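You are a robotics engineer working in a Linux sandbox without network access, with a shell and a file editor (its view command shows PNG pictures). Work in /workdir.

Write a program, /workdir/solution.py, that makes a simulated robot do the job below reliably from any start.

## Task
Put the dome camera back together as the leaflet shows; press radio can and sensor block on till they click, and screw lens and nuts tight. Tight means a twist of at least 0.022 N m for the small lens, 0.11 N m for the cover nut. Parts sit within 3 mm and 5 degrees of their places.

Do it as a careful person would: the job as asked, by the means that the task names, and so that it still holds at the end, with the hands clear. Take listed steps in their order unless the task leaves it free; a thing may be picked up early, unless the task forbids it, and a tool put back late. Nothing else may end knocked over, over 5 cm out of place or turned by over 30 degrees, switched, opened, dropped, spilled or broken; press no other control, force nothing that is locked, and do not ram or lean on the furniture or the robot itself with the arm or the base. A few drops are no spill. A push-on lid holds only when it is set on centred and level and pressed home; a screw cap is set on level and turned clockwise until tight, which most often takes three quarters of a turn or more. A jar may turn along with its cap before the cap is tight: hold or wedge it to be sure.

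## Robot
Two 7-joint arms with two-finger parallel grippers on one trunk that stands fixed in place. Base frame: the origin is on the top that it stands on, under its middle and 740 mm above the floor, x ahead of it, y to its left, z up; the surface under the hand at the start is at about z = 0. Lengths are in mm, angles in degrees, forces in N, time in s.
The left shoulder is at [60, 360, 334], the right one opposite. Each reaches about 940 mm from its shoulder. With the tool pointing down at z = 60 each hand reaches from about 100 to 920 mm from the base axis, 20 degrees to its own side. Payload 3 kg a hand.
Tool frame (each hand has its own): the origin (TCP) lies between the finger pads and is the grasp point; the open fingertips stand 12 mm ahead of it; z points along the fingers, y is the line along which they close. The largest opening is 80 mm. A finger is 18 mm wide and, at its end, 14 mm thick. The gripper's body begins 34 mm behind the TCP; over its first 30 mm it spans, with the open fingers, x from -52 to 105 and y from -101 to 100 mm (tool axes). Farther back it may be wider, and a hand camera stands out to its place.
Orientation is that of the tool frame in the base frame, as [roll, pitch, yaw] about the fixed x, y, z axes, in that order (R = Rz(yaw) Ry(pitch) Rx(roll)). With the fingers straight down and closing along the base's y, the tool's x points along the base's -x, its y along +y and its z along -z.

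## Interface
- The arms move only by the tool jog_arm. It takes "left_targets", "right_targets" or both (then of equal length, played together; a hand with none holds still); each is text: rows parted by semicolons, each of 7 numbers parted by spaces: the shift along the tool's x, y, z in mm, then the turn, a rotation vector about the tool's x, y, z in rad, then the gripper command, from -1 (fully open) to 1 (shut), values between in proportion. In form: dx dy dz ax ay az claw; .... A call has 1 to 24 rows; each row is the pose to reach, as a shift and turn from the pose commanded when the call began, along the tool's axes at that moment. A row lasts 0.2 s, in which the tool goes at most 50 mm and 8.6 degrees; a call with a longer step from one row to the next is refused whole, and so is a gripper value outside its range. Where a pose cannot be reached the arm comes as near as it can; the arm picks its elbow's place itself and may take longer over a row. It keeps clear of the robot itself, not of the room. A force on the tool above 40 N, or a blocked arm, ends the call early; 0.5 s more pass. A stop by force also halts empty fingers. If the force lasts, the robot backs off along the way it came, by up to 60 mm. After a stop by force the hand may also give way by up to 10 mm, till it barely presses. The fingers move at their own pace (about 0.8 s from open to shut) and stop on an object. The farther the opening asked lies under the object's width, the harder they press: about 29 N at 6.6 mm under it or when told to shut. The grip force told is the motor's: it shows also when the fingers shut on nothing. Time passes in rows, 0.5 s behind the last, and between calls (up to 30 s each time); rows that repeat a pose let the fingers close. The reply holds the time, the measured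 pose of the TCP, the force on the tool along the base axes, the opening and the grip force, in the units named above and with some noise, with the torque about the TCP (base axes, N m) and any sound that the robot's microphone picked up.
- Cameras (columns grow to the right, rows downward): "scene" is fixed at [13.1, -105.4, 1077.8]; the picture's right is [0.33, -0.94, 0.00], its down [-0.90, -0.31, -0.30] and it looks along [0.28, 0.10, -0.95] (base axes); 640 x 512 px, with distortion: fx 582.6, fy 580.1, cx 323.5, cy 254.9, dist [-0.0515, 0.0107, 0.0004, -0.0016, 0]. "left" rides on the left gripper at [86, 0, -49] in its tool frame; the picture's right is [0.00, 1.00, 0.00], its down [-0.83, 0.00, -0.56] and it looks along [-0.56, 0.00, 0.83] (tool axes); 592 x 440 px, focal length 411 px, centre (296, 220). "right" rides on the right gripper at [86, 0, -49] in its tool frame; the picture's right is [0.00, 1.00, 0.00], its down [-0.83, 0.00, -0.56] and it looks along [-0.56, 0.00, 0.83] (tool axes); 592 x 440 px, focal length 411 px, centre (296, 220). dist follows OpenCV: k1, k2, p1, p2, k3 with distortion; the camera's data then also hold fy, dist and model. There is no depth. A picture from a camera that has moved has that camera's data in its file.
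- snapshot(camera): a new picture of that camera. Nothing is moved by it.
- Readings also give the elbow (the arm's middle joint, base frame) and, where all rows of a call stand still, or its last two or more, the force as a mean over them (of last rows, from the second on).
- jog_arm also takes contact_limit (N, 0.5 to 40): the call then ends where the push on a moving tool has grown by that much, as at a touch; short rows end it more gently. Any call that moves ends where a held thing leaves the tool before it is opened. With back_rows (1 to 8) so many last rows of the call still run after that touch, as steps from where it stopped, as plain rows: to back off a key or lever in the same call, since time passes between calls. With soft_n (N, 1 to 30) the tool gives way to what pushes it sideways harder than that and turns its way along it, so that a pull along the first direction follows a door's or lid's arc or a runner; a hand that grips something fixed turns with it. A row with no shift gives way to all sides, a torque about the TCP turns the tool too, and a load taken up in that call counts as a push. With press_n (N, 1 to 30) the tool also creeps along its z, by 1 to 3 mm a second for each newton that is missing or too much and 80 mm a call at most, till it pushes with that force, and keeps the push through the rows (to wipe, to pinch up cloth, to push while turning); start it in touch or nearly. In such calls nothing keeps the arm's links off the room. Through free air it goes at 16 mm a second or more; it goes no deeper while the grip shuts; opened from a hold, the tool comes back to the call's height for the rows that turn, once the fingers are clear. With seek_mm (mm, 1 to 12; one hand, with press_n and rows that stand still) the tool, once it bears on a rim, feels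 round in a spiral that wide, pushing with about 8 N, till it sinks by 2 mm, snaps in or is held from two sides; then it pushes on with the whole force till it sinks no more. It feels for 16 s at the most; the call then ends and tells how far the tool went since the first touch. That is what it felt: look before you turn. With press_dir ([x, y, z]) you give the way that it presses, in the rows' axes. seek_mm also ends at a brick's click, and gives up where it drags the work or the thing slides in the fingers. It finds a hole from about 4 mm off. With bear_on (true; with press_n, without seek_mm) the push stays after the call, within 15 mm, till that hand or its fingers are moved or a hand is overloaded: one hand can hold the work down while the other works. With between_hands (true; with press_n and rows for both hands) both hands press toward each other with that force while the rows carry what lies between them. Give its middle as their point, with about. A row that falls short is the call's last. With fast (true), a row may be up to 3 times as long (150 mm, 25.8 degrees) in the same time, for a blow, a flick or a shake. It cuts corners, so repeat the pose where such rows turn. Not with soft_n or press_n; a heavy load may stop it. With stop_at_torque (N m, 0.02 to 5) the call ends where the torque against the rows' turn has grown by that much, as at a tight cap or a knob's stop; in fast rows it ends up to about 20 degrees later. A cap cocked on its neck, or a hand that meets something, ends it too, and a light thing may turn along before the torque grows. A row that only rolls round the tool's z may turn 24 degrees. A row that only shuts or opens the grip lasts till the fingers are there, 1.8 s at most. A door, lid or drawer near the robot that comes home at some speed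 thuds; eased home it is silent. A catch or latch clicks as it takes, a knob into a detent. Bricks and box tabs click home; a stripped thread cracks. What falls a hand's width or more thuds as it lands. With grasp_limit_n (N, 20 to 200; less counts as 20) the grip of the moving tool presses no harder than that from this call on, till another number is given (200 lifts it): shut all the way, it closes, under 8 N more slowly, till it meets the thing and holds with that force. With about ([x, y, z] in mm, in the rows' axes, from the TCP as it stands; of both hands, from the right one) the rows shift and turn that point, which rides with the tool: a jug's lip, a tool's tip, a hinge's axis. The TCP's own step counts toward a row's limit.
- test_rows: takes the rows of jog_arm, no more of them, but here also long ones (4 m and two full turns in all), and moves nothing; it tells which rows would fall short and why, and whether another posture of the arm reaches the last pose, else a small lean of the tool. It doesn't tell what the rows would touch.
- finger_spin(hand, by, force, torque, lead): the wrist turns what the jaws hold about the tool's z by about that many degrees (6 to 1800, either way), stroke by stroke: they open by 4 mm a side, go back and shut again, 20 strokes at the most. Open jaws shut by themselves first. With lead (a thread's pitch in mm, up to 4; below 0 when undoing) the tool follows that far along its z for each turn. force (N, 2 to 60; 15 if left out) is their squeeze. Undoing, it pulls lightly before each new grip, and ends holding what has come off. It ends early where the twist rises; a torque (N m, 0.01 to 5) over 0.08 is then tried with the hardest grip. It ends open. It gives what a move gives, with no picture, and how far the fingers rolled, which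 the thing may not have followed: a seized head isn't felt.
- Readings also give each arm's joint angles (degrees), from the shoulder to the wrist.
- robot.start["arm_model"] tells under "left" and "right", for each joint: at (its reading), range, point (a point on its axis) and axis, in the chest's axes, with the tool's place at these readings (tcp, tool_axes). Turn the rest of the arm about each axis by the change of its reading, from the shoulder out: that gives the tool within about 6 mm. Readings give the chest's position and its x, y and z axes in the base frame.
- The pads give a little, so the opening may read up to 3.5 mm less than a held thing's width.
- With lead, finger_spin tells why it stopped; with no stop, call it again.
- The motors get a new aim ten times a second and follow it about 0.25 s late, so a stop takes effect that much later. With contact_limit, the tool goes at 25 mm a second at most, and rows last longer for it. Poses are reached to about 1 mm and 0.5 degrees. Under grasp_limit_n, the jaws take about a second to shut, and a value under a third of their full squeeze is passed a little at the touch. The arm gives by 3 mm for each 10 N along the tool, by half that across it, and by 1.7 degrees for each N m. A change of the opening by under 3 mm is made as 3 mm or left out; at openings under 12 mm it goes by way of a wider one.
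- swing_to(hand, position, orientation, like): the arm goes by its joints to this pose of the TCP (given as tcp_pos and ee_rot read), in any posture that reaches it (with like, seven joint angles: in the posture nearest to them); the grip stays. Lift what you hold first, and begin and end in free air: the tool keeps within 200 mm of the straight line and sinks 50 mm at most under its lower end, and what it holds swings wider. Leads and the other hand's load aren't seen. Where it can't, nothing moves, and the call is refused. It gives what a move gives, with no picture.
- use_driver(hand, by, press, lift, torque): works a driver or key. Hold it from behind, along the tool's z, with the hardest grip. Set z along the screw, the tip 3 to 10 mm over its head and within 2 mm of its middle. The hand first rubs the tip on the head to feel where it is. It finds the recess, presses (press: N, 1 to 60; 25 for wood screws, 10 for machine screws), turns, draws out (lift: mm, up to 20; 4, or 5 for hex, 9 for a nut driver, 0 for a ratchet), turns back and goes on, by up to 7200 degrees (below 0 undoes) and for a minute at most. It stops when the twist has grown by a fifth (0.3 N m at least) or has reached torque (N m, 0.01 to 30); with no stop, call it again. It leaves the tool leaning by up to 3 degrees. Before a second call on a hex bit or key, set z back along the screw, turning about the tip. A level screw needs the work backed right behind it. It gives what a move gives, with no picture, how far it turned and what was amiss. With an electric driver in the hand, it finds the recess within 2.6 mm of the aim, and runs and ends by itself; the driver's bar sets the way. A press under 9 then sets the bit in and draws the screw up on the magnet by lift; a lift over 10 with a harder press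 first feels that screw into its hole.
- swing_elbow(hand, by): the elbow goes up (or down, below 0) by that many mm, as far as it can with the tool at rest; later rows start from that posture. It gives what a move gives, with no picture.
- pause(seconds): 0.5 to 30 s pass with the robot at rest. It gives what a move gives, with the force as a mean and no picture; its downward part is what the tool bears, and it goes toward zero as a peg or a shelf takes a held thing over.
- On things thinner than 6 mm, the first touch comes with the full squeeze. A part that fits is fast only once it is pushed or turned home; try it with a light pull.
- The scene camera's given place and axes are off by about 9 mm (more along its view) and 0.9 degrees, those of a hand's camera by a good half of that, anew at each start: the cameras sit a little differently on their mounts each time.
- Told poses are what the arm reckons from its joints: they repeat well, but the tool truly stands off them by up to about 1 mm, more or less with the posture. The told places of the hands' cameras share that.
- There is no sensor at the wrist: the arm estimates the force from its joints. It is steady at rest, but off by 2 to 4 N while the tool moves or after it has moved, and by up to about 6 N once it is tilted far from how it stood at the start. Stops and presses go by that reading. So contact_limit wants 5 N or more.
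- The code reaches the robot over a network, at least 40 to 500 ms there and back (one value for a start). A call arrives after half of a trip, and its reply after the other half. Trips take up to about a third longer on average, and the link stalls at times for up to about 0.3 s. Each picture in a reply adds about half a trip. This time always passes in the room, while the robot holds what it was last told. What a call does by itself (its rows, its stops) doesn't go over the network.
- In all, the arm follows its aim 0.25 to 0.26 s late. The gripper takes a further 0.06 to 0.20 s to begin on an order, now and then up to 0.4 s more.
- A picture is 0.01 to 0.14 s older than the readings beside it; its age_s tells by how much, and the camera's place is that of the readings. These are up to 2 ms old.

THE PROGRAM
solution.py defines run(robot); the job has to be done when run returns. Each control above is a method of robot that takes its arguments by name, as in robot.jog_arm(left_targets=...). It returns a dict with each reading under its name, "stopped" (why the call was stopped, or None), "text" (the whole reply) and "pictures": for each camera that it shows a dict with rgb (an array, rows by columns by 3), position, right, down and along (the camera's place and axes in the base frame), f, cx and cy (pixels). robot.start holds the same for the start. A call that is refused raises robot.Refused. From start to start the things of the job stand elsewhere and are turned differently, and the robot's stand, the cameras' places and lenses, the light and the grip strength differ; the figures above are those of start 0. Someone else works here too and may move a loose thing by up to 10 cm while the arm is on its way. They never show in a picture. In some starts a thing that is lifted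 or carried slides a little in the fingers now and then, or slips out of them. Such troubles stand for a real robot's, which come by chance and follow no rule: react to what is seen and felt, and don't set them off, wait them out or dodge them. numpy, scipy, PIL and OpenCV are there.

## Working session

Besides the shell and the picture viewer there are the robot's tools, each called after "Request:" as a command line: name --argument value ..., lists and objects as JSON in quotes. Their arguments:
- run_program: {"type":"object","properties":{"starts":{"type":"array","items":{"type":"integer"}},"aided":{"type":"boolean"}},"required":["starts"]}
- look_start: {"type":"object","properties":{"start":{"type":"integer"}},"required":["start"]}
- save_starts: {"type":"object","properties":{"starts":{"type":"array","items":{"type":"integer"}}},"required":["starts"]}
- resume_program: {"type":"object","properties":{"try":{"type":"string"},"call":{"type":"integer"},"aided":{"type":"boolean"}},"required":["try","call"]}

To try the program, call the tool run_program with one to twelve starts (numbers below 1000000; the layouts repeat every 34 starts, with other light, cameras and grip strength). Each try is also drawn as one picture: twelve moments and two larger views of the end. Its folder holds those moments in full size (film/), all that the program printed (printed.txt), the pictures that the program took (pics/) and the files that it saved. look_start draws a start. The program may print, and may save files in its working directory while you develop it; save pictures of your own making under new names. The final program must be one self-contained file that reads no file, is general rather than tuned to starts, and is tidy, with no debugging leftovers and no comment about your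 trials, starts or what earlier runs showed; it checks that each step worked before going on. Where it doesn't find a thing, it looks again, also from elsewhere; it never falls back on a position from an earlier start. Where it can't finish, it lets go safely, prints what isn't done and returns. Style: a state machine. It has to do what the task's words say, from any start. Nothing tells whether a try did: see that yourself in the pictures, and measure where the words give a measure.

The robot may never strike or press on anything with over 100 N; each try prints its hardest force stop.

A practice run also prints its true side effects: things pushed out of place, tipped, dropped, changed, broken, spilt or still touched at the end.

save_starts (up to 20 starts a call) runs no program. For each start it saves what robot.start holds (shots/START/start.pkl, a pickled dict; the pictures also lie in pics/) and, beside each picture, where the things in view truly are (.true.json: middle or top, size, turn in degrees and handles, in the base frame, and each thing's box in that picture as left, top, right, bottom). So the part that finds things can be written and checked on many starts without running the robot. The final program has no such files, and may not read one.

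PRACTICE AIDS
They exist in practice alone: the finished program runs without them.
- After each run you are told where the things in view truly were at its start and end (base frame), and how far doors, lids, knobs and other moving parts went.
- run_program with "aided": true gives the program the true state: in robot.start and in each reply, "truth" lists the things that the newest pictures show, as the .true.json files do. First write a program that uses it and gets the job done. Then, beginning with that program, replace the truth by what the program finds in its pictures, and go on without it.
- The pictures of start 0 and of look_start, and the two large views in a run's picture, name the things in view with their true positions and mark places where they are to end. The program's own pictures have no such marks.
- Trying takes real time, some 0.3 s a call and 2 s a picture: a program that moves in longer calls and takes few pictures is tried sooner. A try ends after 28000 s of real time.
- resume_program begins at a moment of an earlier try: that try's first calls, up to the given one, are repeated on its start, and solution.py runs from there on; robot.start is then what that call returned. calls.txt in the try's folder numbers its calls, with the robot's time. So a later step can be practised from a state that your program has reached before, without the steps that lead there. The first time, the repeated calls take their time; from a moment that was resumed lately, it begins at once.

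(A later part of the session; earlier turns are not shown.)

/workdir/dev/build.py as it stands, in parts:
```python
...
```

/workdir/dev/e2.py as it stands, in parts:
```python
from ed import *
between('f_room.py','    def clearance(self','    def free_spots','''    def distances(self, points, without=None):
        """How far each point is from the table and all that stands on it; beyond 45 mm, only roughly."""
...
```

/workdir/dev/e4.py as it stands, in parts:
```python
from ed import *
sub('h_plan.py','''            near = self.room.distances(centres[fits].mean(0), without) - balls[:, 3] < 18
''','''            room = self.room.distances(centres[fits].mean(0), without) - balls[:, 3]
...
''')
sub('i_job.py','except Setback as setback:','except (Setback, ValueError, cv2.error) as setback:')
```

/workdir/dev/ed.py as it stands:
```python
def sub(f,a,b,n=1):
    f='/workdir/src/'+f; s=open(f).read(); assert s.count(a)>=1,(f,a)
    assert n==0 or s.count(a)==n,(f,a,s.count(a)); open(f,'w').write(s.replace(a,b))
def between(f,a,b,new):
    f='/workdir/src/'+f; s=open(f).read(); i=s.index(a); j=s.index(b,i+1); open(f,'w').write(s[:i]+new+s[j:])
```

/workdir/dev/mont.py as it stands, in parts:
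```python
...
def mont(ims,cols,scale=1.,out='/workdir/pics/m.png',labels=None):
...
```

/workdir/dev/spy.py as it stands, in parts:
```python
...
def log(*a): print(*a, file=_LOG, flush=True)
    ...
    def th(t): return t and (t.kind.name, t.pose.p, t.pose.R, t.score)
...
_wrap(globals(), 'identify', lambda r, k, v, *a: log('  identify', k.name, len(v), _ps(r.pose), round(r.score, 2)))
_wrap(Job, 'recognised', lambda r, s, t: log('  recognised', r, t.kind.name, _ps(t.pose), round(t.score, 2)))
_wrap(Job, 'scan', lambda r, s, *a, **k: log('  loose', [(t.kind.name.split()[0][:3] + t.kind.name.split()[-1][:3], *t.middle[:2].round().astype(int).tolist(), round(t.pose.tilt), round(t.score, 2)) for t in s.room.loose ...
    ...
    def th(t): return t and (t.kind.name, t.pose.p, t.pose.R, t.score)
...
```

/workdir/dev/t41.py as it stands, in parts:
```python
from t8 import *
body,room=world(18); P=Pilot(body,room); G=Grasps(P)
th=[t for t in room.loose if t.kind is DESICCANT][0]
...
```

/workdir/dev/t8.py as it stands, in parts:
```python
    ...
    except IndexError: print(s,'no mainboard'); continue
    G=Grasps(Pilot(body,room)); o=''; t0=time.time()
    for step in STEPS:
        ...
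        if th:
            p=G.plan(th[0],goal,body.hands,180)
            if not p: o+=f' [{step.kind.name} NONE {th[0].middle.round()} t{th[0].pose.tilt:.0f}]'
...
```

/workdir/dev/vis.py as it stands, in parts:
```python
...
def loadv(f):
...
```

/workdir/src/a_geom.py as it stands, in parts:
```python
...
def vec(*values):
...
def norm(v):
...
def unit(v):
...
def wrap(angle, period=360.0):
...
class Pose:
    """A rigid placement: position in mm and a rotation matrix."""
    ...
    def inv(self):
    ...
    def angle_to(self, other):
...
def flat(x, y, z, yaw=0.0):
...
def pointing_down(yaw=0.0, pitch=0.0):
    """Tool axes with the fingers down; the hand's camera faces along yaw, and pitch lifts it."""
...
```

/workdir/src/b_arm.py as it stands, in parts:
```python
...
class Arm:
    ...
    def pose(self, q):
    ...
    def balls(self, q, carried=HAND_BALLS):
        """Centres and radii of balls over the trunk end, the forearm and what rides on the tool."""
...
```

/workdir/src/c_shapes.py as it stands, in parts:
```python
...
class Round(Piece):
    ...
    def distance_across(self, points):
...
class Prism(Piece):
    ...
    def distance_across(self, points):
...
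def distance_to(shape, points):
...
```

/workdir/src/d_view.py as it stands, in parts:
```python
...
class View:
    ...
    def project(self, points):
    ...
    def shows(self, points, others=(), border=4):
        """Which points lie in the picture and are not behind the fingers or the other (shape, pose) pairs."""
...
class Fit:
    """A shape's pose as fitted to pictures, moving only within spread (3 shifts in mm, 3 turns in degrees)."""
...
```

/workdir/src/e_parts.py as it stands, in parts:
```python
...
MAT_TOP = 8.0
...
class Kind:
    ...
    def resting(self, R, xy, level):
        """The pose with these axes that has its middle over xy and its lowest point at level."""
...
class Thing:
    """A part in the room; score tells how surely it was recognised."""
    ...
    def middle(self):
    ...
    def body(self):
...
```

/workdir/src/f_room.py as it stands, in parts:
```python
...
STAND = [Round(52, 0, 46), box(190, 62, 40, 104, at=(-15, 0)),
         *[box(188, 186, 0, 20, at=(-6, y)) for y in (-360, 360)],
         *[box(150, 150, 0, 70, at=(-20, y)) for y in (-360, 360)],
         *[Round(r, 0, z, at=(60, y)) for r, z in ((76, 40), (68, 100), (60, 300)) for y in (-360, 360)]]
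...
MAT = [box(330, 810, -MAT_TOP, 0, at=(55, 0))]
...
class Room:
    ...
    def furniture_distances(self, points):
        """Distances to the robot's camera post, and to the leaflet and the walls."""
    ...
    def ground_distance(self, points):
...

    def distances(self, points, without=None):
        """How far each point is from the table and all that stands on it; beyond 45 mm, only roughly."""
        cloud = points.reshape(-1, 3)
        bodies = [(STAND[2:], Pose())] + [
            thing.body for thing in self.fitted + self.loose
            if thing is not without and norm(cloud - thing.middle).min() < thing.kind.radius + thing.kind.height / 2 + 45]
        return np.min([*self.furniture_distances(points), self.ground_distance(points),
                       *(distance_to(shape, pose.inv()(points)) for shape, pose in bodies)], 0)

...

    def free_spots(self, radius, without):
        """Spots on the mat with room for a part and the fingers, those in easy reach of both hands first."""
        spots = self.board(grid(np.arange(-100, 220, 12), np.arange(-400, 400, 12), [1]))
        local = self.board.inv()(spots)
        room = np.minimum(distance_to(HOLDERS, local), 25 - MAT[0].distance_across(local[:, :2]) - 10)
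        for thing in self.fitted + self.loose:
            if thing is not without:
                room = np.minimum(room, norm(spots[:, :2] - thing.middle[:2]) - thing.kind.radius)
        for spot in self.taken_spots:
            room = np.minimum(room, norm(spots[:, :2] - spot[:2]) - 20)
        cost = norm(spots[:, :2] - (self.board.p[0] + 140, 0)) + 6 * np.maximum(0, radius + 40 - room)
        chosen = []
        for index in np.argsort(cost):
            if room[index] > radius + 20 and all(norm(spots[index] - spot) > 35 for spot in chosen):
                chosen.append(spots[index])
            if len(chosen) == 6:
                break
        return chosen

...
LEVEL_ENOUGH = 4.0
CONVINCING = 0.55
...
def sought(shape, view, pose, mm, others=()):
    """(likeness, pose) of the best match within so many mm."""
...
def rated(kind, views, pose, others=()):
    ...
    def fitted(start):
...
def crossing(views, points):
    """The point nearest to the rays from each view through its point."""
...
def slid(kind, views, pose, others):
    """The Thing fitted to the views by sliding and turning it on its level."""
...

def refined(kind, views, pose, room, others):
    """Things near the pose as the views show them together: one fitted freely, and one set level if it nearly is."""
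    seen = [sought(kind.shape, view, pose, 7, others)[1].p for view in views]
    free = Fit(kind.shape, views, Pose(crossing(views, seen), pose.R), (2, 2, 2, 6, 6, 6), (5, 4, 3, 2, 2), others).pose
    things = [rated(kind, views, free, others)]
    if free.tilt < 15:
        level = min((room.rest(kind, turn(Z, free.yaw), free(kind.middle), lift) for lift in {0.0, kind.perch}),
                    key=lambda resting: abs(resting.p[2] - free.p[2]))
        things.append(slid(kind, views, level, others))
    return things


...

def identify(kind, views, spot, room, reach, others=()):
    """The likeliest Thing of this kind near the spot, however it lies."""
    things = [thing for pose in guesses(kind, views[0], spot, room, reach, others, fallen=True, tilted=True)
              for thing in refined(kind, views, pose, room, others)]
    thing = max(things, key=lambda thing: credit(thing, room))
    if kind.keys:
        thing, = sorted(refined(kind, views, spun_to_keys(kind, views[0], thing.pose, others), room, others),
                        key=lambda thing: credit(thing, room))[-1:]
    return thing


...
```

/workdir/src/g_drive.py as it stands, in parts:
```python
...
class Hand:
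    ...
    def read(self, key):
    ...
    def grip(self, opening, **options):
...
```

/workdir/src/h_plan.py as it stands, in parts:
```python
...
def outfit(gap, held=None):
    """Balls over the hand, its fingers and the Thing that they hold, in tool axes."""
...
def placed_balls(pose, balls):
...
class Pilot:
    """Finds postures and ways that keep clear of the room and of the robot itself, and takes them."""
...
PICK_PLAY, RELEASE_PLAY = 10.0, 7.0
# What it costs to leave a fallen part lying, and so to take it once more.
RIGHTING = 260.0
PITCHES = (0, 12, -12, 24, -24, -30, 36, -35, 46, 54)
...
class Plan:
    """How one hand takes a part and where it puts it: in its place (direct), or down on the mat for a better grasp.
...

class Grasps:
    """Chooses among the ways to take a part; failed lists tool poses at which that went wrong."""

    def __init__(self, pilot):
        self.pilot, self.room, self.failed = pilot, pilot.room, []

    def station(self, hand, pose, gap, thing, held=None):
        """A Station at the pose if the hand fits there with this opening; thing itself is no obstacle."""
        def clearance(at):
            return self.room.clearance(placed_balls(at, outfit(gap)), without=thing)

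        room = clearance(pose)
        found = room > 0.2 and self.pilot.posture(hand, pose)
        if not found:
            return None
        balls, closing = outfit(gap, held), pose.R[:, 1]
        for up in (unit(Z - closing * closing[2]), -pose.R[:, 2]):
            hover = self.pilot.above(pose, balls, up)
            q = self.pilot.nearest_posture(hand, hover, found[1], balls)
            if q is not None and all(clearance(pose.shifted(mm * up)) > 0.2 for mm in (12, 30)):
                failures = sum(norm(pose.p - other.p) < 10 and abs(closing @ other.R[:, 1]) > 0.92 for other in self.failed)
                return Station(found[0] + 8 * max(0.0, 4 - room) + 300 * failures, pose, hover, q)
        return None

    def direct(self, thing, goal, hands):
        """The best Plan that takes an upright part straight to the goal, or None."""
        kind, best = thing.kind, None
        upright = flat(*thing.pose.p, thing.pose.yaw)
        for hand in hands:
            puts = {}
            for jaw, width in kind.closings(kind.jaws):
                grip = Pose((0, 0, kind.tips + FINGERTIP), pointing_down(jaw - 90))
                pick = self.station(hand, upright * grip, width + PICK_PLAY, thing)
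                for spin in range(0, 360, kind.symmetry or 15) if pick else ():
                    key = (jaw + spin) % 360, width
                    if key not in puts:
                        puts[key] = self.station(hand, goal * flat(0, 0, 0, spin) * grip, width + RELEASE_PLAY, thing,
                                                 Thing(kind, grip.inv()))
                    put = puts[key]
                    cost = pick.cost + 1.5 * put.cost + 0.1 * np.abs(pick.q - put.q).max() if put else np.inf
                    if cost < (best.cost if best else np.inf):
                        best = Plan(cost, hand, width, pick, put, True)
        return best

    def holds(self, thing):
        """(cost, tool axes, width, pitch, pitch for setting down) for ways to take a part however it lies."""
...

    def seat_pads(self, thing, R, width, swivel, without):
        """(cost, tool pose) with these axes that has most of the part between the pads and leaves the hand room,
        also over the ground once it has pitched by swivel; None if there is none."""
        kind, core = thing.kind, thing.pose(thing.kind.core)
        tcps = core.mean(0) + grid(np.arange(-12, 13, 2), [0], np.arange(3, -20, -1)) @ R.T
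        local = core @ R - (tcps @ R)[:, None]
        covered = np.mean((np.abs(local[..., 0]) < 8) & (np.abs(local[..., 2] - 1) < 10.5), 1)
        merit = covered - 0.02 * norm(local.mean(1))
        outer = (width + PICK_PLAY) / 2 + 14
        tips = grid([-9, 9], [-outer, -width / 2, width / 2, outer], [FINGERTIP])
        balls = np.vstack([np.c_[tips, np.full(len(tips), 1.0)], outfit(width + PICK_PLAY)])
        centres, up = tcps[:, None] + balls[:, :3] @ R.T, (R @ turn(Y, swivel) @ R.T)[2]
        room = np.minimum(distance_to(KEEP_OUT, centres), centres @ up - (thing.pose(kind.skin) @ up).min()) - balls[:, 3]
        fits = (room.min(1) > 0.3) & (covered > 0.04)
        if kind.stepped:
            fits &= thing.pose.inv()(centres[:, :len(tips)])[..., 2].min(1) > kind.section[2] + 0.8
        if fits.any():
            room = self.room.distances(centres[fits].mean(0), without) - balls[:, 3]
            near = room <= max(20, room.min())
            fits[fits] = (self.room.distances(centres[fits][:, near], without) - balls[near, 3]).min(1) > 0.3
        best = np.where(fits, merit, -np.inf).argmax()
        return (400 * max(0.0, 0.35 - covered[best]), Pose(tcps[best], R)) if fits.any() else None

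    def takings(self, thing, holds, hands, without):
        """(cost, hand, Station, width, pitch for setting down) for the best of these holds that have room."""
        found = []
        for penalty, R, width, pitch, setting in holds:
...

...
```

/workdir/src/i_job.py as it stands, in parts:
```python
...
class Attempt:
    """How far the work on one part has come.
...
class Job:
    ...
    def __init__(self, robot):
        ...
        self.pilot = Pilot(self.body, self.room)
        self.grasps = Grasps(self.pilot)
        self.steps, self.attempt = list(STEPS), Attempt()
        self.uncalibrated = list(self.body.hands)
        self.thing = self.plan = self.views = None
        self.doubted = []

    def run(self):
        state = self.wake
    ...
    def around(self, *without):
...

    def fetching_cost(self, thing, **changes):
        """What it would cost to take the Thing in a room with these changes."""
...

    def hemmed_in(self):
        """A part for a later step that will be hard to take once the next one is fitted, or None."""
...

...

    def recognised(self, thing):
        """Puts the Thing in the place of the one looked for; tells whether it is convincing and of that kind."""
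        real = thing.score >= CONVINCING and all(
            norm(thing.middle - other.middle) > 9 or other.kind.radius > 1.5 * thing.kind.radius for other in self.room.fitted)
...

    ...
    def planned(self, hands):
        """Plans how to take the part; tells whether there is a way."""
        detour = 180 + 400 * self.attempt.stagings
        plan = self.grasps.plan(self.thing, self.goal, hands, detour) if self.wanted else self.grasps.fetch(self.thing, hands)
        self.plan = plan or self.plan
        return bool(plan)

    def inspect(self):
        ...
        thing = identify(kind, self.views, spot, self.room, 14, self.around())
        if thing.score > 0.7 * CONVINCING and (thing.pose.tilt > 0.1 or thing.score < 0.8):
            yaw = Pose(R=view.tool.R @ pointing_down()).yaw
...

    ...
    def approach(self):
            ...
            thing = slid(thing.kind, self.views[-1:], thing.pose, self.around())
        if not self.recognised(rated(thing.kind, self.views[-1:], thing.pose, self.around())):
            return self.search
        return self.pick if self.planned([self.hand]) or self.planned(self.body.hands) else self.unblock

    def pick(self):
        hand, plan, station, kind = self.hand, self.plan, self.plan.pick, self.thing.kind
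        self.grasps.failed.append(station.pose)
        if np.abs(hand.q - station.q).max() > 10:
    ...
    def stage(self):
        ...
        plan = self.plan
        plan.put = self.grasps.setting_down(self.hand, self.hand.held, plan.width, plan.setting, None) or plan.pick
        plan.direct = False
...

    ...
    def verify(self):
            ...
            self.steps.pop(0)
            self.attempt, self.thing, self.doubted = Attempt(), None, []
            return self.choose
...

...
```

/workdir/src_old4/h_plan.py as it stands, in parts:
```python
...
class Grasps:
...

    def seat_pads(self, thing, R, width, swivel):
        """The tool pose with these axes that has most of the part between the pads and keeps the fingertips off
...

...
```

```bash
cd /workdir/dev; cat > e5.py <<'E'
from ed import *
import re
# room
between('f_room.py','    def distances(self','    def free_spots','''    def distances(self, points):
        """How far each point is from the table and all that stands on it; beyond 45 mm, only roughly."""
        cloud = points.reshape(-1, 3)
        bodies = [(STAND[2:], Pose())] + [thing.body for thing in self.fitted + self.loose
                                          if norm(cloud - thing.middle).min() < thing.kind.radius + thing.kind.height / 2 + 45]
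        return np.min([*self.furniture_distances(points), self.ground_distance(points),
                       *(distance_to(shape, pose.inv()(points)) for shape, pose in bodies)], 0)

    def clearance(self, balls):
        return (self.distances(balls[:, :3]) - balls[:, 3]).min()

    def imagined(self, gone, fitted=()):
        """The room as it would be without some loose parts, and with more fitted ones."""
        room = copy(self)
        room.fitted, room.loose = [*self.fitted, *fitted], [thing for thing in self.loose if thing not in gone]
        return room

''')
sub('f_room.py','def free_spots(self, radius, without):','def free_spots(self, radius):')
sub('f_room.py','''            if thing is not without:
                room = np.minimum(room, norm(spots[:, :2] - thing.middle[:2]) - thing.kind.radius)
''','''            room = np.minimum(room, norm(spots[:, :2] - thing.middle[:2]) - thing.kind.radius)
''')
sub('f_room.py','25 - MAT[0].distance_across(local[:, :2]) - 10','15 - MAT[0].distance_across(local[:, :2])')
between('f_room.py','def refined(','def identify(','''def levelled(kind, R):
    """The nearest axes in which the part rests on a face or, if it is round, on its side."""
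    up = R[2]
    rest = up * (1, 1, 0) if not kind.symmetry and abs(up[2]) < 0.7 else up * (np.abs(up) == np.abs(up).max())
    return R @ Rotation.align_vectors([up], [unit(rest)])[0].as_matrix()


def refined(kind, views, pose, room, others):
    """Things near the pose as the views show them together: one fitted freely, and one set level if it nearly is."""
    seen = [sought(kind.shape, view, pose, 7, others)[1].p for view in views]
    free = Fit(kind.shape, views, Pose(crossing(views, seen), pose.R), (2, 2, 2, 6, 6, 6), (5, 4, 3, 2, 2), others).pose
    things, R = [rated(kind, views, free, others)], levelled(kind, free.R)
    if free.angle_to(Pose(R=R)) < (15 if free.tilt < 45 else 22):
        level = min((room.rest(kind, R, free(kind.middle), lift) for lift in {0.0, kind.perch}),
                    key=lambda resting: abs(resting.p[2] - free.p[2]))
        things.append(slid(kind, views, level, others))
    return things


def credit(thing, room):
    """A Thing's score, lessened the less likely its attitude is where it lies."""
    tilt, over_edge = thing.pose.tilt, abs(MAT[0].distance_across(room.board.inv()(thing.middle)[:2])) < thing.kind.radius + 3
    if abs(wrap(tilt, 90)) < 0.01:
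        return thing.score * (1.0, 0.95, 0.75)[round(tilt / 90)]
    return thing.score * (0.65 if tilt > 120 else 0.92 if over_edge and tilt > LEVEL_ENOUGH else 0.81)


''')
# grasps
between('h_plan.py','class Grasps:','    def station(self','''class Grasps:
    """Chooses among the ways to take a part, in a room that is imagined without it.

    goal is the part's place, or None if it is only to be moved. failed lists tool poses at which taking it went wrong.
    """

    def __init__(self, pilot, room, goal, failed):
        self.pilot, self.room, self.goal, self.failed = pilot, room, goal, failed

''')
sub('h_plan.py','''    def station(self, hand, pose, gap, thing, held=None):
        """A Station at the pose if the hand fits there with this opening; thing itself is no obstacle."""''','''    def station(self, hand, pose, gap, held=None):
        """A Station at the pose if the hand fits there with this opening."""''')
sub('h_plan.py','placed_balls(at, outfit(gap)), without=thing)','placed_balls(at, outfit(gap)))')
sub('h_plan.py','def direct(self, thing, goal, hands):','def direct(self, thing, hands):')
sub('h_plan.py','width + PICK_PLAY, thing)\n                for spin','width + PICK_PLAY)\n                for spin')
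sub('h_plan.py','''self.station(hand, goal * flat(0, 0, 0, spin) * grip, width + RELEASE_PLAY, thing,
                                                 Thing(kind, grip.inv()))''','''self.station(hand, self.goal * flat(0, 0, 0, spin) * grip, width + RELEASE_PLAY,
                                                 Thing(kind, grip.inv()))''')
sub('h_plan.py','width, swivel, without):','width, swivel):')
sub('h_plan.py','.mean(0), without)','.mean(0))')
sub('h_plan.py','[:, near], without)','[:, near])')
s=open('/workdir/src/h_plan.py').read(); s=s[:s.index('    def takings(self')]+'''    def takings(self, thing, holds, hands):
        """(cost, hand, Station, width, pitch for setting down) for the best of these holds that have room."""
        found = []
        for penalty, R, width, pitch, setting in holds:
            if found and penalty > min(taking[0] for taking in found) - 25:
                break
            seated = self.seat_pads(thing, R, width, setting - pitch)
            for hand in hands if seated else ():
                pick = self.station(hand, seated[1], width + PICK_PLAY)
                found += [(penalty + seated[0] + pick.cost, hand, pick, width, setting)] if pick else []
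        return sorted(found, key=lambda taking: taking[0])

    def leads_on(self, thing):
        """Whether a part that is set down so can be stood up from there, or taken to its place if it stands."""
        hands = self.pilot.body.hands
        if thing.pose.tilt > 60:
            return self.takings(thing, [hold for hold in self.holds(thing) if hold[0] < LEFT_LYING], hands)
        return not self.goal or self.direct(Thing(thing.kind, self.room.rest(thing.kind, levelled(thing.kind, thing.pose.R),
                                                                             thing.middle)), hands)

    def setting_down(self, hand, held, width, pitch):
        """The Station for setting the held part down on a free spot of the mat, or None."""
        easiest = None
        for spot in self.room.free_spots(held.kind.radius):
            poses = [held.kind.resting(pointing_down(yaw, pitch) @ held.pose.R, spot, MAT_TOP) * held.pose.inv()
                     for yaw in range(0, 360, 30)]
            stations = sorted(filter(None, (self.station(hand, pose, width + PICK_PLAY, held) for pose in poses)),
                              key=lambda station: station.cost)
            for station in stations[:6 if held.kind.symmetry or held.pose.tilt < 135 else 1]:
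                easiest = easiest or station
                if self.leads_on(Thing(held.kind, station.pose * held.pose)):
                    return station
        return easiest

    def fetch(self, thing, hands):
        """The best Plan that takes a part as it lies and stands it up on the mat, or None."""
        for cost, hand, pick, width, setting in self.takings(thing, self.holds(thing), hands)[:5]:
            put = self.setting_down(hand, Thing(thing.kind, pick.pose.inv() * thing.pose), width, setting)
            if put:
                return Plan(cost + put.cost, hand, width, pick, put, False, setting)
        return None

    def plan(self, thing, hands, detour):
        """The best Plan, where going by the mat costs detour more, or None."""
        direct = self.direct(thing, hands) if self.goal and thing.pose.tilt < LEVEL_ENOUGH else None
        if direct and direct.cost < detour + 20:
            return direct
        fetch = self.fetch(thing, hands)
        return fetch if fetch and not (direct and direct.cost < fetch.cost + detour) else direct
'''
s=s.replace('RIGHTING','LEFT_LYING').replace("stations[:6 if held.kind.symmetry or held.pose.tilt < 135 else 1]","stations[:6]"); open('/workdir/src/h_plan.py','w').write(s)
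# job
sub('i_job.py','''        self.grasps = Grasps(self.pilot)
''','')
sub('i_job.py','        self.doubted = []\n\n    def run','        self.doubted, self.failed = [], []\n\n    def run')
between('i_job.py','    def fetching_cost(self','    def hemmed_in','''    def grasps(self):
        return Grasps(self.pilot, self.room.imagined([self.thing]), self.goal if self.wanted else None, self.failed)

    def fetching_cost(self, thing, gone=None, fitted=()):
        """What it would cost to take the Thing with another one gone, or with more parts fitted."""
        plan = Grasps(self.pilot, self.room.imagined([thing, gone], fitted), None, []).fetch(thing, self.body.hands)
        return plan.cost if plan else np.inf

''')
sub('i_job.py','''        detour = 180 + 400 * self.attempt.stagings
        plan = self.grasps.plan(self.thing, self.goal, hands, detour) if self.wanted else self.grasps.fetch(self.thing, hands)
''','''        plan = self.grasps().plan(self.thing, hands, 180 + 400 * self.attempt.stagings)
''')
sub('i_job.py','self.grasps.failed','self.failed',0)
sub('i_job.py','self.grasps.setting_down(self.hand, self.hand.held, plan.width, plan.setting, None)','self.grasps().setting_down(self.hand, self.hand.held, plan.width, plan.setting)')
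sub('i_job.py','''    def recognised(self, thing):
        """Puts the Thing in the place of the one looked for; tells whether it is convincing and of that kind."""
        real = thing.score >= CONVINCING and all(''','''    def recognised(self, thing, bar=CONVINCING):
        """Puts the Thing in the place of the one looked for; tells whether it is convincing and of that kind."""
        real = thing.score >= bar * (1 if thing.kind.hue == "grey" else 0.7) and all(''')
sub('i_job.py','if thing.score > 0.7 * CONVINCING and (','if thing.score > 0.6 * CONVINCING and (')
sub('i_job.py','thing.pose, self.around())):\n            return self.search\n        return self.pick','thing.pose, self.around()), 0.8 * CONVINCING):\n            return self.search\n        return self.pick')
sub('i_job.py','self.attempt, self.thing, self.doubted = Attempt(), None, []','self.attempt, self.thing, self.doubted, self.failed = Attempt(), None, [], []')
s=open('spy.py').read().replace("lambda r, s, t: log('  recognised'","lambda r, s, t, *a: log('  recognised'"); open('spy.py','w').write(s)
s=open('t8.py').read().replace("G=Grasps(Pilot(body,room));","P=Pilot(body,room);").replace("G.plan(th[0],goal,body.hands,180)","Grasps(P,room.imagined([th[0]]),goal,[]).plan(th[0],body.hands,180)"); open('t8.py','w').write(s)
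E
python3 e5.py; python3 build.py;  (python3 t8.py $(seq 0 16) > /tmp/a.txt &  python3 t8.py $(seq 17 33) > /tmp/b.txt; wait); cat /tmp/a.txt /tmp/b.txt | grep -o "^[0-9]* [0-9]*\|\[[^]]*\][^]]*\]\|([a-z ]* t[0-9]* c[12][0-9][0-9])" | tr '\n' ' '; grep -v "^  #\|PIC\|loose\|via" ../runs/024_start23/log.txt | sed -n '/CHOOSE \[desic/,$p' | cut -c1-200 | sed 's/array//g;s/np.float64//' | grep "plan\|recog\|SETB\|found\|CHOOSE" | head -60
```

```text
0 10 (desic r t23 c104) 1 11 2 20 3 11 4 7 5 6 6 12 (brass l t90 c134) 7 11 8 15 (desic r t0 c151) 9 6 10 11 11 17 (cover l t0 c124) 12 15 13 7 (power r t0 c146) 14 7 15 10 16 13 17 15 (brass l t0 c175) (cover l t90 c103) 18 8 [desiccant block NONE [166. 324.   6.] t0] 19 15 (senso r t0 c106) 20 12 21 9 22 5 23 9 (desic r t90 c158) 24 21 (cover r t0 c107) (cover l t0 c161) 25 10 26 13 (desic l t90 c129) 27 7 28 8 29 10 (desic l t0 c123) 30 31 (power l t17 c131) (cover l t0 c122) 31 12 (desic r t0 c153) (brass r t90 c145) 32 13 (desic l t19 c178) 33 8 CHOOSE [desiccant block] real 240
  !! swing_to it found no way there; nothing moved
  recognised True desiccant block [179.34 322.25   8.14] y75.9 t89.8 1.25
  plan ('right', False, 602, (30.6), 179, ([177.07, 322.69,  23.89]), ([-0.56,  0.11, -0.82]), 66, ([428.24,  32.26,  33.45]), ([ 0.  ,  0.57, -0.82]))
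  recognised True desiccant block [179.52 322.01   9.31] y80.0 t89.5 1.1
  plan ('right', False, 549, (30.0), 164, ([176.69, 322.52,  24.27]), ([-0.56,  0.1 , -0.82]), 61, ([428.24,  32.83,  31.91]), ([-0.  ,  0.57, -0.82]))
  recognised True desiccant block [427.91  29.35  17.31] y179.4 t90.0 1.11
  plan ('left', False, 262, (30.1), 25, ([427.94,  39.35,  23.31]), ([ 0.,  0., -1.]), 143, ([428.24,  38.29,  24.91]), ([-0.  , -0.81, -0.59]))
  recognised True desiccant block [427.99  29.35  16.94] y-179.9 t91.4 1.32
  plan ('left', False, 265, (30.0), 36, ([428.  ,  40.93,  23.79]), ([-0.  , -0.21, -0.98]), 147, ([428.24,  39.92,  25.18]), ([-0.  , -0.81, -0.59]))
  recognised True desiccant block [428.74  37.79   8.  ] y-0.1 t0.0 1.19
  plan ('left', True, 27, 18, 7, ([428.74,  37.79,  25.  ]), ([ 0.,  0., -1.]), 12, ([314.13, -91.76,  31.  ]), ([ 0.,  0., -1.]))
  recognised True desiccant block [428.65  37.66   8.  ] y-0.8 t0.0 1.23
  plan ('left', True, 14, 18, 2, ([428.65,  37.66,  25.  ]), ([ 0.,  0., -1.]), 7, ([314.13, -91.76,  31.  ]), ([ 0.,  0., -1.]))
   found [-0.15 -0.41  0.  ] y-0.1 t0.0 1.2 [([314.0, -91.0, 20.0], -91.0, 0, [14.0, 26.0])]
CHOOSE [power board] real 384
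  recognised True power board [177.14 140.98   4.28] y92.0 t16.3 1.17
  plan ('right', False, 39, (19.0), 14, ([175.04, 140.92,  21.48]), ([ 0.,  0., -1.]), 19, ([425.81,  46.44,  25.13]), ([ 0.24,  0.14, -0.96]))
  recognised True power board [177.08 140.97   4.55] y92.0 t16.7 1.27
  plan ('right', False, 33, (19.0), 2, ([174.92, 140.91,  21.74]), ([ 0.,  0., -1.]), 25, ([429.67,  50.33,  25.12]), ([-0.14, -0.25, -0.96]))
  recognised True power board [427.48  46.56   8.  ] y149.4 t0.0 1.04
  plan ('left', True, 38, 18, 8, ([427.48,  46.56,  24.  ]), ([ 0.,  0., -1.]), 17, ([313.98, -35.86,  32.5 ]), ([ 0.,  0., -1.]))
  recognised True power board [427.55  46.32   8.01] y149.5 t0.0 1.08
  plan ('left', True, 32, 18, 2, ([427.55,  46.32,  24.01]), ([ 0.,  0., -1.]), 17, ([313.98, -35.86,  32.5 ]), ([ 0.,  0., -1.]))
   found [-0.69  0.12  0.01] y0.2 t0.0 1.02 [([314.0, -35.0, 24.0], -90.0, 0, [17.0, 31.0])]
CHOOSE [brass spacer] real 479
  recognised True brass spacer [240.89 270.9    8.  ] y-0.0 t0.0 1.07
  plan ('right', True, 45, 12.7, 19, ([240.89, 270.9 ,  32.5 ]), ([ 0.,  0., -1.]), 14, ([361.47, -55.88,  38.5 ]), ([ 0.,  0., -1.]))
  recognised True brass spacer [241.29 270.9    8.  ] y-0.0 t0.0 1.07
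  plan ('right', True, 40, 12.7, 10, ([241.29, 270.9 ,  32.5 ]), ([ 0.,  0., -1.]), 17, ([361.47, -55.88,  38.5 ]), ([ 0.,  0., -1.]))
   found [0.06 0.05 0.  ] y-0.0 t0.0 0.87 [([361.0, -55.0, 24.0], 24.0, 0, [14.0, 34.0])]
CHOOSE [brass spacer] real 543
  recognised True brass spacer [301.18  60.02   8.  ] y0.0 t0.0 1.11
  plan ('right', True, 26, 12.7, 2, ([301.18,  60.02,  32.5 ]), ([ 0.,  0., -1.]), 15, ([265.05,  -5.94,  38.5 ]), ([ 0.,  0., -1.]))
  recognised True brass spacer [301.04  60.16   8.  ] y0.0 t0.0 1.08
  plan ('right', True, 25, 12.7, 1, ([301.04,  60.16,  32.5 ]), ([ 0.,  0., -1.]), 15, ([265.05,  -5.94,  38.5 ]), ([ 0.,  0., -1.]))
   found [ 0.16 -0.19  0.  ] y-0.0 t0.0 0.74 [([265.0, -5.0, 24.0], -160.0, 0, [14.0, 34.0])]
CHOOSE [brass spacer] real 612
  !! swing_to it found no way there; nothing moved
  recognised True brass spacer [181.49  68.88   8.71] y74.9 t97.0 0.81
  plan ('right', False, 336, (12.7), 48, ([169.6 ,  69.71,  14.25]), ([ 0.,  0., -1.]), 28, ([429.23,  25.56,  22.11]), ([ 0.,  0., -1.]))
  recognised True brass spacer [181.51  68.47   7.3 ] y73.9 t93.8 0.66
  plan ('right', False, 317, (12.7), 33, ([169.58,  69.48,  13.51]), ([ 0.,  0., -1.]), 24, ([427.24,  25.57,  21.69]), ([ 0.,  0., -1.]))
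  recognised True brass spacer [433.21  15.96  14.19] y31.6 t89.7 1.07
  plan ('left', False, 266, (12.7), 62, ([425.79,  28.11,  24.2 ]), ([ 0.21, -0.35, -0.91]), 139, ([428.24,  32.7 ,  25.29]), ([ 0.  , -0.81, -0.59]))
  recognised True brass spacer [433.12  15.8   14.05] y30.2 t90.1 1.05
  plan ('left', False, 255, (12.7), 50, ([426.  ,  28.13,  23.96]), ([ 0.2 , -0.35, -0.91]), 140, ([428.24,  32.69,  25.32]), ([-0.  , -0.81, -0.59]))
  recognised True brass spacer [428.59  27.19   8.  ] y-0.0 t0.0 1.02
  plan ('left', True, 48, 12.7, 12, ([428.59,  27.19,  32.5 ]), ([ 0.,  0., -1.]), 22, ([ 265.17, -106.1 ,   38.5 ]), ([ 0.,  0., -1.]))
  recognised True brass spacer [428.64  26.95   8.  ] y-0.0 t0.0 1.04
  plan ('left', True, 25, 12.7, 1, ([428.64,  26.95,  32.5 ]), ([ 0.,  0., -1.]), 14, ([ 265.17, -106.1 ,   38.5 ]), ([ 0.,  0., -1.]))
   found [ 0.03 -0.04  0.  ] y-0.0 t0.0 0.8 [([265.0, -105.0, 24.0], 114.0, 0, [14.0, 34.0])]
CHOOSE [mainboard] real 810
```

```bash
cd /workdir/dev; python3 build.py
```

```text
(no output)
```

Request:
run_program --starts '[2,31,17,24]' --aided true

```text
start 2: the program ran to its end; ended at 2100 s after 1106 calls; force stops 0; side effects: none; picture: runs/025_start2/film.png
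truly, at the start (base frame, mm): power board middle [194.0, 274.0, 15.0], turned 49.0 degrees; desiccant block middle [184.0, -163.0, 12.0], turned -139.0 degrees; small loudspeaker middle [488.0, -45.0, 14.0], turned 150.0 degrees; brass spacer middle [174.0, 218.0, 6.0], turned 91.0 degrees; brass spacer middle [225.0, 108.0, 18.0], turned 59.0 degrees; brass spacer middle [263.0, 316.0, 18.0], turned -93.0 degrees; camera mainboard middle [339.0, 200.0, 20.0], turned -90.0 degrees; infrared ring middle [245.0, -190.0, 18.0], turned -90.0 degrees; lens hood middle [353.0, -316.0, 13.0], turned 116.0 degrees; black liner middle [450.0, 15.0, 20.0], turned -90.0 degrees; clear bubble middle [348.0, -216.0, 27.0], turned 83.0 degrees; dome cover middle [313.0, -454.0, 30.0], turned 76.0 degrees; radio can middle [410.0, -99.0, 14.0], turned -56.0 degrees; sensor block middle [483.0, 107.0, 19.0], turned 65.0 degrees; small lens middle [374.0, 320.0, 17.0], turned 9.0 degrees; cover nut middle [145.0, -142.0, 7.0], turned 2.0 degrees
truly, at the end (base frame, mm): infrared ring middle [298.0, -55.0, 56.0], turned -59.0 degrees; lens hood middle [298.0, -55.0, 63.0], turned 110.0 degrees; black liner middle [298.0, -54.0, 47.0], turned -94.0 degrees; clear bubble middle [297.0, -54.0, 70.0], turned 54.0 degrees; dome cover middle [297.0, -54.0, 44.0], turned -89.0 degrees; small lens middle [298.0, -54.0, 62.0], turned 14.0 degrees; cover nut middle [262.0, -5.0, 63.0], turned -63.0 degrees; cover nut middle [191.0, -463.0, 10.0], turned 178.0 degrees; dome camera leaflet middle [633.0, -50.0, 133.0], turned -90.0 degrees; green kit board middle [355.0, -55.0, 10.0], turned -90.0 degrees; dome base middle [298.0, -54.0, 38.0], turned -89.0 degrees
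Setback in unblock cover nut : no grasp fits the cover nut
Setback in unblock cover nut : no grasp fits the cover nut
Setback in unblock cover nut : no grasp fits the cover nut
Setback in unblock cover nut : no grasp fits the cover nut
Setback in unblock cover nut : no grasp fits the cover nut
Setback in unblock cover nut : no grasp fits the cover nut
Setback in unblock cover nut : no grasp fits the cover nut
Setback in unblock cover nut : no grasp fits the cover nut
Setback in unblock cover nut : no grasp fits the cover nut
Setback in unblock cover nut : no grasp fits the cover nut
done 17, calls 1105, pics 193, clock 2100, real 3073

start 31: the program ran to its end; ended at 1626 s after 909 calls; force stops 0; side effects: none; picture: runs/025_start31/film.png
truly, at the start (base frame, mm): power board middle [167.0, 238.0, 11.0], turned 59.0 degrees; desiccant block middle [174.0, 299.0, 6.0], turned -97.0 degrees; small loudspeaker middle [461.0, 22.0, 14.0], turned -177.0 degrees; brass spacer middle [175.0, 147.0, 6.0], turned 94.0 degrees; brass spacer middle [194.0, 52.0, 18.0], turned 19.0 degrees; brass spacer middle [235.0, 272.0, 18.0], turned 10.0 degrees; camera mainboard middle [339.0, 200.0, 20.0], turned -90.0 degrees; infrared ring middle [245.0, -190.0, 18.0], turned -90.0 degrees; lens hood middle [310.0, -190.0, 13.0], turned -90.0 degrees; black liner middle [375.0, -217.0, 20.0], turned 167.0 degrees; clear bubble middle [470.0, -228.0, 27.0], turned -2.0 degrees; dome cover middle [391.0, -408.0, 30.0], turned 171.0 degrees; radio can middle [451.0, -144.0, 14.0], turned -12.0 degrees; sensor block middle [464.0, 142.0, 19.0], turned 159.0 degrees; small lens middle [499.0, 219.0, 17.0], turned -44.0 degrees; cover nut middle [201.0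, -305.0, 15.0], turned 64.0 degrees
truly, at the end (base frame, mm): camera mainboard middle [313.0, -57.0, 39.0], turned -88.0 degrees; infrared ring middle [303.0, -57.0, 56.0], turned -57.0 degrees; lens hood middle [303.0, -57.0, 63.0], turned -93.0 degrees; black liner middle [304.0, -57.0, 47.0], turned -136.0 degrees; clear bubble middle [304.0, -57.0, 70.0], turned 47.0 degrees; dome cover middle [303.0, -57.0, 44.0], turned -88.0 degrees; small lens middle [304.0, -57.0, 62.0], turned -56.0 degrees; cover nut middle [364.0, -55.0, 63.0], turned 102.0 degrees; cover nut middle [270.0, -108.0, 63.0], turned 59.0 degrees; cover nut middle [267.0, -8.0, 63.0], turned 88.0 degrees
Setback in pick desiccant block : the fingers did not close on the desiccant block
Setback in carry black liner : the left arm was stopped: stopped (left hand): the held thing left the tool; the commanded pose is now the mea
done 18, calls 909, pics 124, clock 1626, real 2842

start 17: the program ran to its end; ended at 3068 s after 1631 calls; force stops 1, the hardest at 40 N; side effects: none; picture: runs/025_start17/film.png
truly, at the start (base frame, mm): power board middle [129.0, 166.0, 12.0], turned -70.0 degrees; desiccant block middle [98.0, 80.0, 6.0], turned -121.0 degrees; small loudspeaker middle [315.0, 30.0, 14.0], turned -90.0 degrees; brass spacer middle [95.0, -250.0, 10.0], turned -86.0 degrees; brass spacer middle [188.0, 53.0, 18.0], turned 115.0 degrees; brass spacer middle [241.0, 257.0, 18.0], turned -135.0 degrees; camera mainboard middle [289.0, 150.0, 20.0], turned -90.0 degrees; infrared ring middle [195.0, -240.0, 18.0], turned -90.0 degrees; lens hood middle [444.0, -365.0, 13.0], turned 9.0 degrees; black liner middle [410.0, -164.0, 20.0],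 turned -120.0 degrees; clear bubble middle [409.0, -56.0, 27.0], turned -28.0 degrees; dome cover middle [306.0, -408.0, 30.0], turned 90.0 degrees; radio can middle [423.0, 9.0, 14.0], turned -107.0 degrees; sensor block middle [428.0, 99.0, 19.0], turned 173.0 degrees; small lens middle [426.0, 198.0, 17.0], turned -34.0 degrees; cover nut middle [127.0, -170.0, 10.0], turned 85.0 degrees
truly, at the end (base frame, mm): infrared ring middle [249.0, -106.0, 56.0], turned -90.0 degrees; lens hood middle [249.0, -106.0, 63.0], turned 10.0 degrees; black liner middle [248.0, -106.0, 47.0], turned -133.0 degrees; clear bubble middle [249.0, -106.0, 70.0], turned -57.0 degrees; dome cover middle [249.0, -106.0, 44.0], turned -89.0 degrees; small lens middle [249.0, -106.0, 62.0], turned -105.0 degrees; cover nut middle [127.0, -170.0, 10.0], turned 85.0 degrees; cover nut middle [310.0, -106.0, 63.0], turned -115.0 degrees; cover nut middle [213.0, -57.0, 63.0], turned -135.0 degrees; dome base middle [249.0, -106.0, 38.0], turned -90.0 degrees; green kit board middle [304.0, -107.0, 10.0], turned -90.0 degrees; dome camera leaflet middle [582.0, -126.0, 133.0], turned -91.0 degrees
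Setback in pick desiccant block : the fingers did not close on the desiccant block
Setback in pick brass spacer : the right hand was stopped: stopped in row 3 (right hand): the held thing left the tool; the commanded pose is
Setback in unblock cover nut : no grasp fits the cover nut
Setback in unblock cover nut : no grasp fits the cover nut
Setback in pick cover nut : the fingers did not close on the cover nut
Setback in unblock cover nut : no grasp fits the cover nut
Setback in pick cover nut : the fingers did not close on the cover nut
Setback in pick cover nut : the fingers did not close on the cover nut
Setback in pick cover nut : the fingers did not close on the cover nut
Setback in pick cover nut : the fingers did not close on the cover nut
Setback in pick cover nut : the left hand was stopped: stopped in row 3 (left hand): the force on the tool passed its limit at 40 N (the r
Setback in unblock cover nut : no grasp fits the cover nut
done 17, calls 1622, pics 293, clock 3068, real 4184

start 24: the program ran to its end; ended at 1863 s after 1010 calls; force stops 0; side effects: none; picture: runs/025_start24/film.png
truly, at the start (base frame, mm): power board middle [101.0, 164.0, 7.0], turned 91.0 degrees; desiccant block middle [121.0, -113.0, 6.0], turned -47.0 degrees; small loudspeaker middle [404.0, -61.0, 14.0], turned 89.0 degrees; brass spacer middle [149.0, 151.0, 18.0], turned 105.0 degrees; brass spacer middle [255.0, 94.0, 18.0], turned 129.0 degrees; camera mainboard middle [289.0, 250.0, 20.0], turned -90.0 degrees; infrared ring middle [195.0, -140.0, 18.0], turned -90.0 degrees; lens hood middle [260.0, -140.0, 13.0], turned -90.0 degrees; black liner middle [404.0, 29.0, 20.0], turned 125.0 degrees; clear bubble middle [350.0, -154.0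, 27.0], turned -60.0 degrees; dome cover middle [427.0, -336.0, 30.0], turned 121.0 degrees; radio can middle [405.0, 140.0, 14.0], turned -117.0 degrees; sensor block middle [330.0, 114.0, 19.0], turned -157.0 degrees; small lens middle [461.0, 257.0, 17.0], turned -153.0 degrees; cover nut middle [14.0, -201.0, 7.0], turned 111.0 degrees; cover nut middle [123.0, -10.0, 7.0], turned -154.0 degrees
truly, at the end (base frame, mm): infrared ring middle [250.0, -3.0, 56.0], turned -59.0 degrees; lens hood middle [250.0, -4.0, 63.0], turned -66.0 degrees; black liner middle [250.0, -4.0, 47.0], turned 113.0 degrees; clear bubble middle [250.0, -4.0, 70.0], turned -75.0 degrees; dome cover middle [250.0, -4.0, 44.0], turned -90.0 degrees; small lens middle [250.0, -4.0, 62.0], turned -146.0 degrees; cover nut middle [215.0, 46.0, 63.0], turned 105.0 degrees; cover nut middle [388.0, 1.0, 18.0], turned -120.0 degrees; cover nut middle [311.0, -4.0, 63.0], turned 148.0 degrees; dome camera leaflet middle [575.0, -5.0, 133.0], turned -90.0 degrees; green kit board middle [305.0, -5.0, 10.0], turned -90.0 degrees; dome base middle [250.0, -4.0, 38.0], turned -90.0 degrees
Setback in pick desiccant block : the right hand was stopped: stopped in row 3 (right hand): the held thing left the tool; the commanded pose is
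Setback in pick cover nut : the left hand was stopped: stopped in row 5 (left hand): the held thing left the tool; the commanded pose is n
Setback in unblock cover nut : no grasp fits the cover nut
Setback in unblock cover nut : no grasp fits the cover nut
Setback in unblock cover nut : no grasp fits the cover nut
Setback in unblock cover nut : no grasp fits the cover nut
Setback in unblock cover nut : no grasp fits the cover nut
Setback in unblock cover nut : no grasp fits the cover nut
Setback in unblock cover nut : no grasp fits the cover nut
Setback in unblock cover nut : no grasp fits the cover nut
Setback in unblock cover nut : no grasp fits the cover nut
Setback in unblock cover nut : no grasp fits the cover nut
done 17, calls 1009, pics 158, clock 1863, real 2845
```

```bash
cd /workdir/dev; cat > sm.sh <<'E'
#!/bin/bash
# sm.sh run from-regex [n]
grep -v "^  #\|loose\|via" /workdir/runs/$1/log.txt | sed -n "/$2/,\$p" | sed 's/array//g;s/np.float64//g;s/ real .*//' | cut -c1-${W:-190} | head -${3:-50}
E
chmod +x sm.sh; for s in 2 24 17; do echo == $s; n=$(grep -n "SETBACK no grasp" ../runs/025_start$s/log.txt | head -1 | cut -d: -f1); head -$((n+30)) ../runs/025_start$s/log.txt | grep -v "^  #\|loose\|via" | tail -26 | sed 's/array//g;s/np.float64//g;s/ real .*//' | cut -c1-180; done
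```

```text
== 2
INSPECT [cover nut]
  PIC v116
  identify cover nut 1 [583.53 129.27   7.65] y-8.6 t69.7 0.85
  identify cover nut 1 [588.27 125.34   7.64] y-8.6 t69.8 0.85
  recognised True cover nut [588.27 125.34   7.64] y-8.6 t69.8 0.85
  plan None
UNBLOCK [cover nut]
  SETBACK no grasp fits the cover nut
RECOVER [cover nut]
CHOOSE [cover nut]
SEARCH [cover nut]
  PIC v117
CHOOSE [cover nut]
INSPECT [cover nut]
  PIC v118
  identify cover nut 1 [587.6  160.67   9.65] y-12.3 t90.0 0.86
  identify cover nut 1 [588.25 160.67   9.65] y7.6 t90.0 0.87
  recognised True cover nut [588.25 160.67   9.65] y7.6 t90.0 0.87
  plan None
UNBLOCK [cover nut]
  SETBACK no grasp fits the cover nut
RECOVER [cover nut]
CHOOSE [cover nut]
SEARCH [cover nut]
  PIC v119
CHOOSE [cover nut]
== 24
  PIC v118
  identify cover nut 1 [589.21 190.11   9.51] y163.7 t90.0 0.52
  identify cover nut 1 [569.03 190.3    9.51] y-165.8 t90.0 0.57
  recognised True cover nut [569.03 190.3    9.51] y-165.8 t90.0 0.57
  plan None
UNBLOCK [cover nut]
  SETBACK no grasp fits the cover nut
RECOVER [cover nut]
CHOOSE [cover nut]
SEARCH [cover nut]
  PIC v119
CHOOSE [cover nut]
INSPECT [cover nut]
  PIC v120
  identify cover nut 1 [578.95 210.06   9.8 ] y0.8 t91.3 0.6
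  identify cover nut 1 [580.44 192.78   9.38] y-166.4 t88.5 0.65
  recognised True cover nut [580.44 192.78   9.38] y-166.4 t88.5 0.65
  plan None
UNBLOCK [cover nut]
  SETBACK no grasp fits the cover nut
RECOVER [cover nut]
CHOOSE [cover nut]
SEARCH [cover nut]
  PIC v121
CHOOSE [cover nut]
INSPECT [cover nut]
== 17
  recognised True cover nut [142.28 514.44   9.51] y-164.4 t90.0 0.75
  plan ('left', False, 250, (19.8), 48, ([142.39, 530.67,  17.59]), ([-0.01, -0.81, -0.59]), 143, ([389.98,   5.83,  24.48]), ([-0.  , -0.57, -0.82]))
APPROACH [cover nut]
  PIC v137
  recognised True cover nut [138.59 514.47  -2.62] y-164.1 t90.6 0.51
  plan None
  plan None
UNBLOCK [cover nut]
  SETBACK no grasp fits the cover nut
RECOVER [cover nut]
CHOOSE [cover nut]
SEARCH [cover nut]
  PIC v138
CHOOSE [cover nut]
INSPECT [cover nut]
  PIC v139
  identify cover nut 1 [218.   521.27   9.8 ] y-147.2 t90.0 0.93
  PIC v140
  identify cover nut 2 [210.57 520.24  -0.19] y-179.1 t93.5 0.56
  recognised True cover nut [210.57 520.24  -0.19] y-179.1 t93.5 0.56
  plan None
UNBLOCK [cover nut]
  SETBACK no grasp fits the cover nut
RECOVER [cover nut]
CHOOSE [cover nut]
SEARCH [cover nut]
```

```bash
cd /workdir/dev; cat > t44.py <<'E'
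from vis import *
ims=[];L=[]
for s,at in ((2,(191,-463,10)),(24,(388,1,18)),(17,(127,-170,10))):
    c=[]
    for f in sorted(glob.glob(f'../runs/025_start{s}/v*.pkl')):
        n=int(f[-7:-4])
        if s==24 and n<114: continue
        v=loadv(f); p=vec(*at)[None]
        if v.shows(p,[t.body for t in v.room.fitted],25)[0]: c.append((round(norm(p[0]-v.camera.p)),n,v.d['state']))
    print(s,c)
    c=sorted(c); 
    for d,n,st in (c[0],c[1],c[len(c)//2],c[-1]):
        v=loadv(f'../runs/025_start{s}/v{n:03d}.pkl'); u=v.project(vec(*at)).astype(int); h=int(28*411/d)
        im=cv2.copyMakeBorder(np.clip(v.image[:,:,::-1]*min(2.5,max(1,110/v.image.mean())),0,255).astype(np.uint8),h,h,h,h,0)[u[1]:u[1]+2*h,u[0]:u[0]+2*h]
        ims.append(cv2.resize(im,(220,220),interpolation=cv2.INTER_CUBIC)); L.append(f'{s} v{n} d{d}')
for s,n,at in ((2,116,(588,125,8)),(24,120,(580,192,9)),(17,137,(140,514,9)),(17,139,(218,521,9))):
    v=loadv(f'../runs/025_start{s}/v{n:03d}.pkl'); u=v.project(vec(*at)).astype(int); h=90
    im=cv2.copyMakeBorder(np.clip(v.image[:,:,::-1]*min(2.5,max(1,110/v.image.mean())),0,255).astype(np.uint8),h,h,h,h,0)[u[1]:u[1]+2*h,u[0]:u[0]+2*h]
    ims.append(cv2.resize(im,(220,220),interpolation=cv2.INTER_CUBIC)); L.append(f'{s} v{n}')
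mont(ims,4,labels=L)
E
python3 t44.py | cut -c1-600
```

```text
2 [(353, 19, 'survey'), (290, 96, 'inspect'), (227, 98, 'approach'), (402, 158, 'search'), (402, 171, 'search')]
24 [(340, 117, 'search'), (362, 123, 'search'), (305, 126, 'search'), (408, 134, 'search'), (178, 135, 'inspect'), (181, 136, 'inspect'), (161, 137, 'approach'), (314, 138, 'search'), (334, 153, 'search'), (312, 157, 'search')]
17 [(282, 1, 'calibrate'), (313, 4, 'calibrate'), (260, 5, 'calibrate'), (276, 6, 'calibrate'), (256, 9, 'calibrate'), (280, 10, 'calibrate'), (282, 11, 'calibrate'), (290, 12, 'calibrate'), (368, 15, 'survey'), (336, 18, 'survey'), (423, 19, 'survey'), (352, 26, 'approach'), (260, 40, 'verify'), (277, 52, 'inspect'), (205, 77, 'inspect'), (168, 78, 'approach'), (260, 80, 'verify'), (277, 100, 'preview'), (263, 102, 'align'), (278, 104, 'inspect'), (237, 105, 'approach'), (376, 255, 'search'), (182, 256, 'inspect'), (325, 257, 'search'), (200, 258, 'inspect'), (207, 259, 'inspect'), (340, 260,
```

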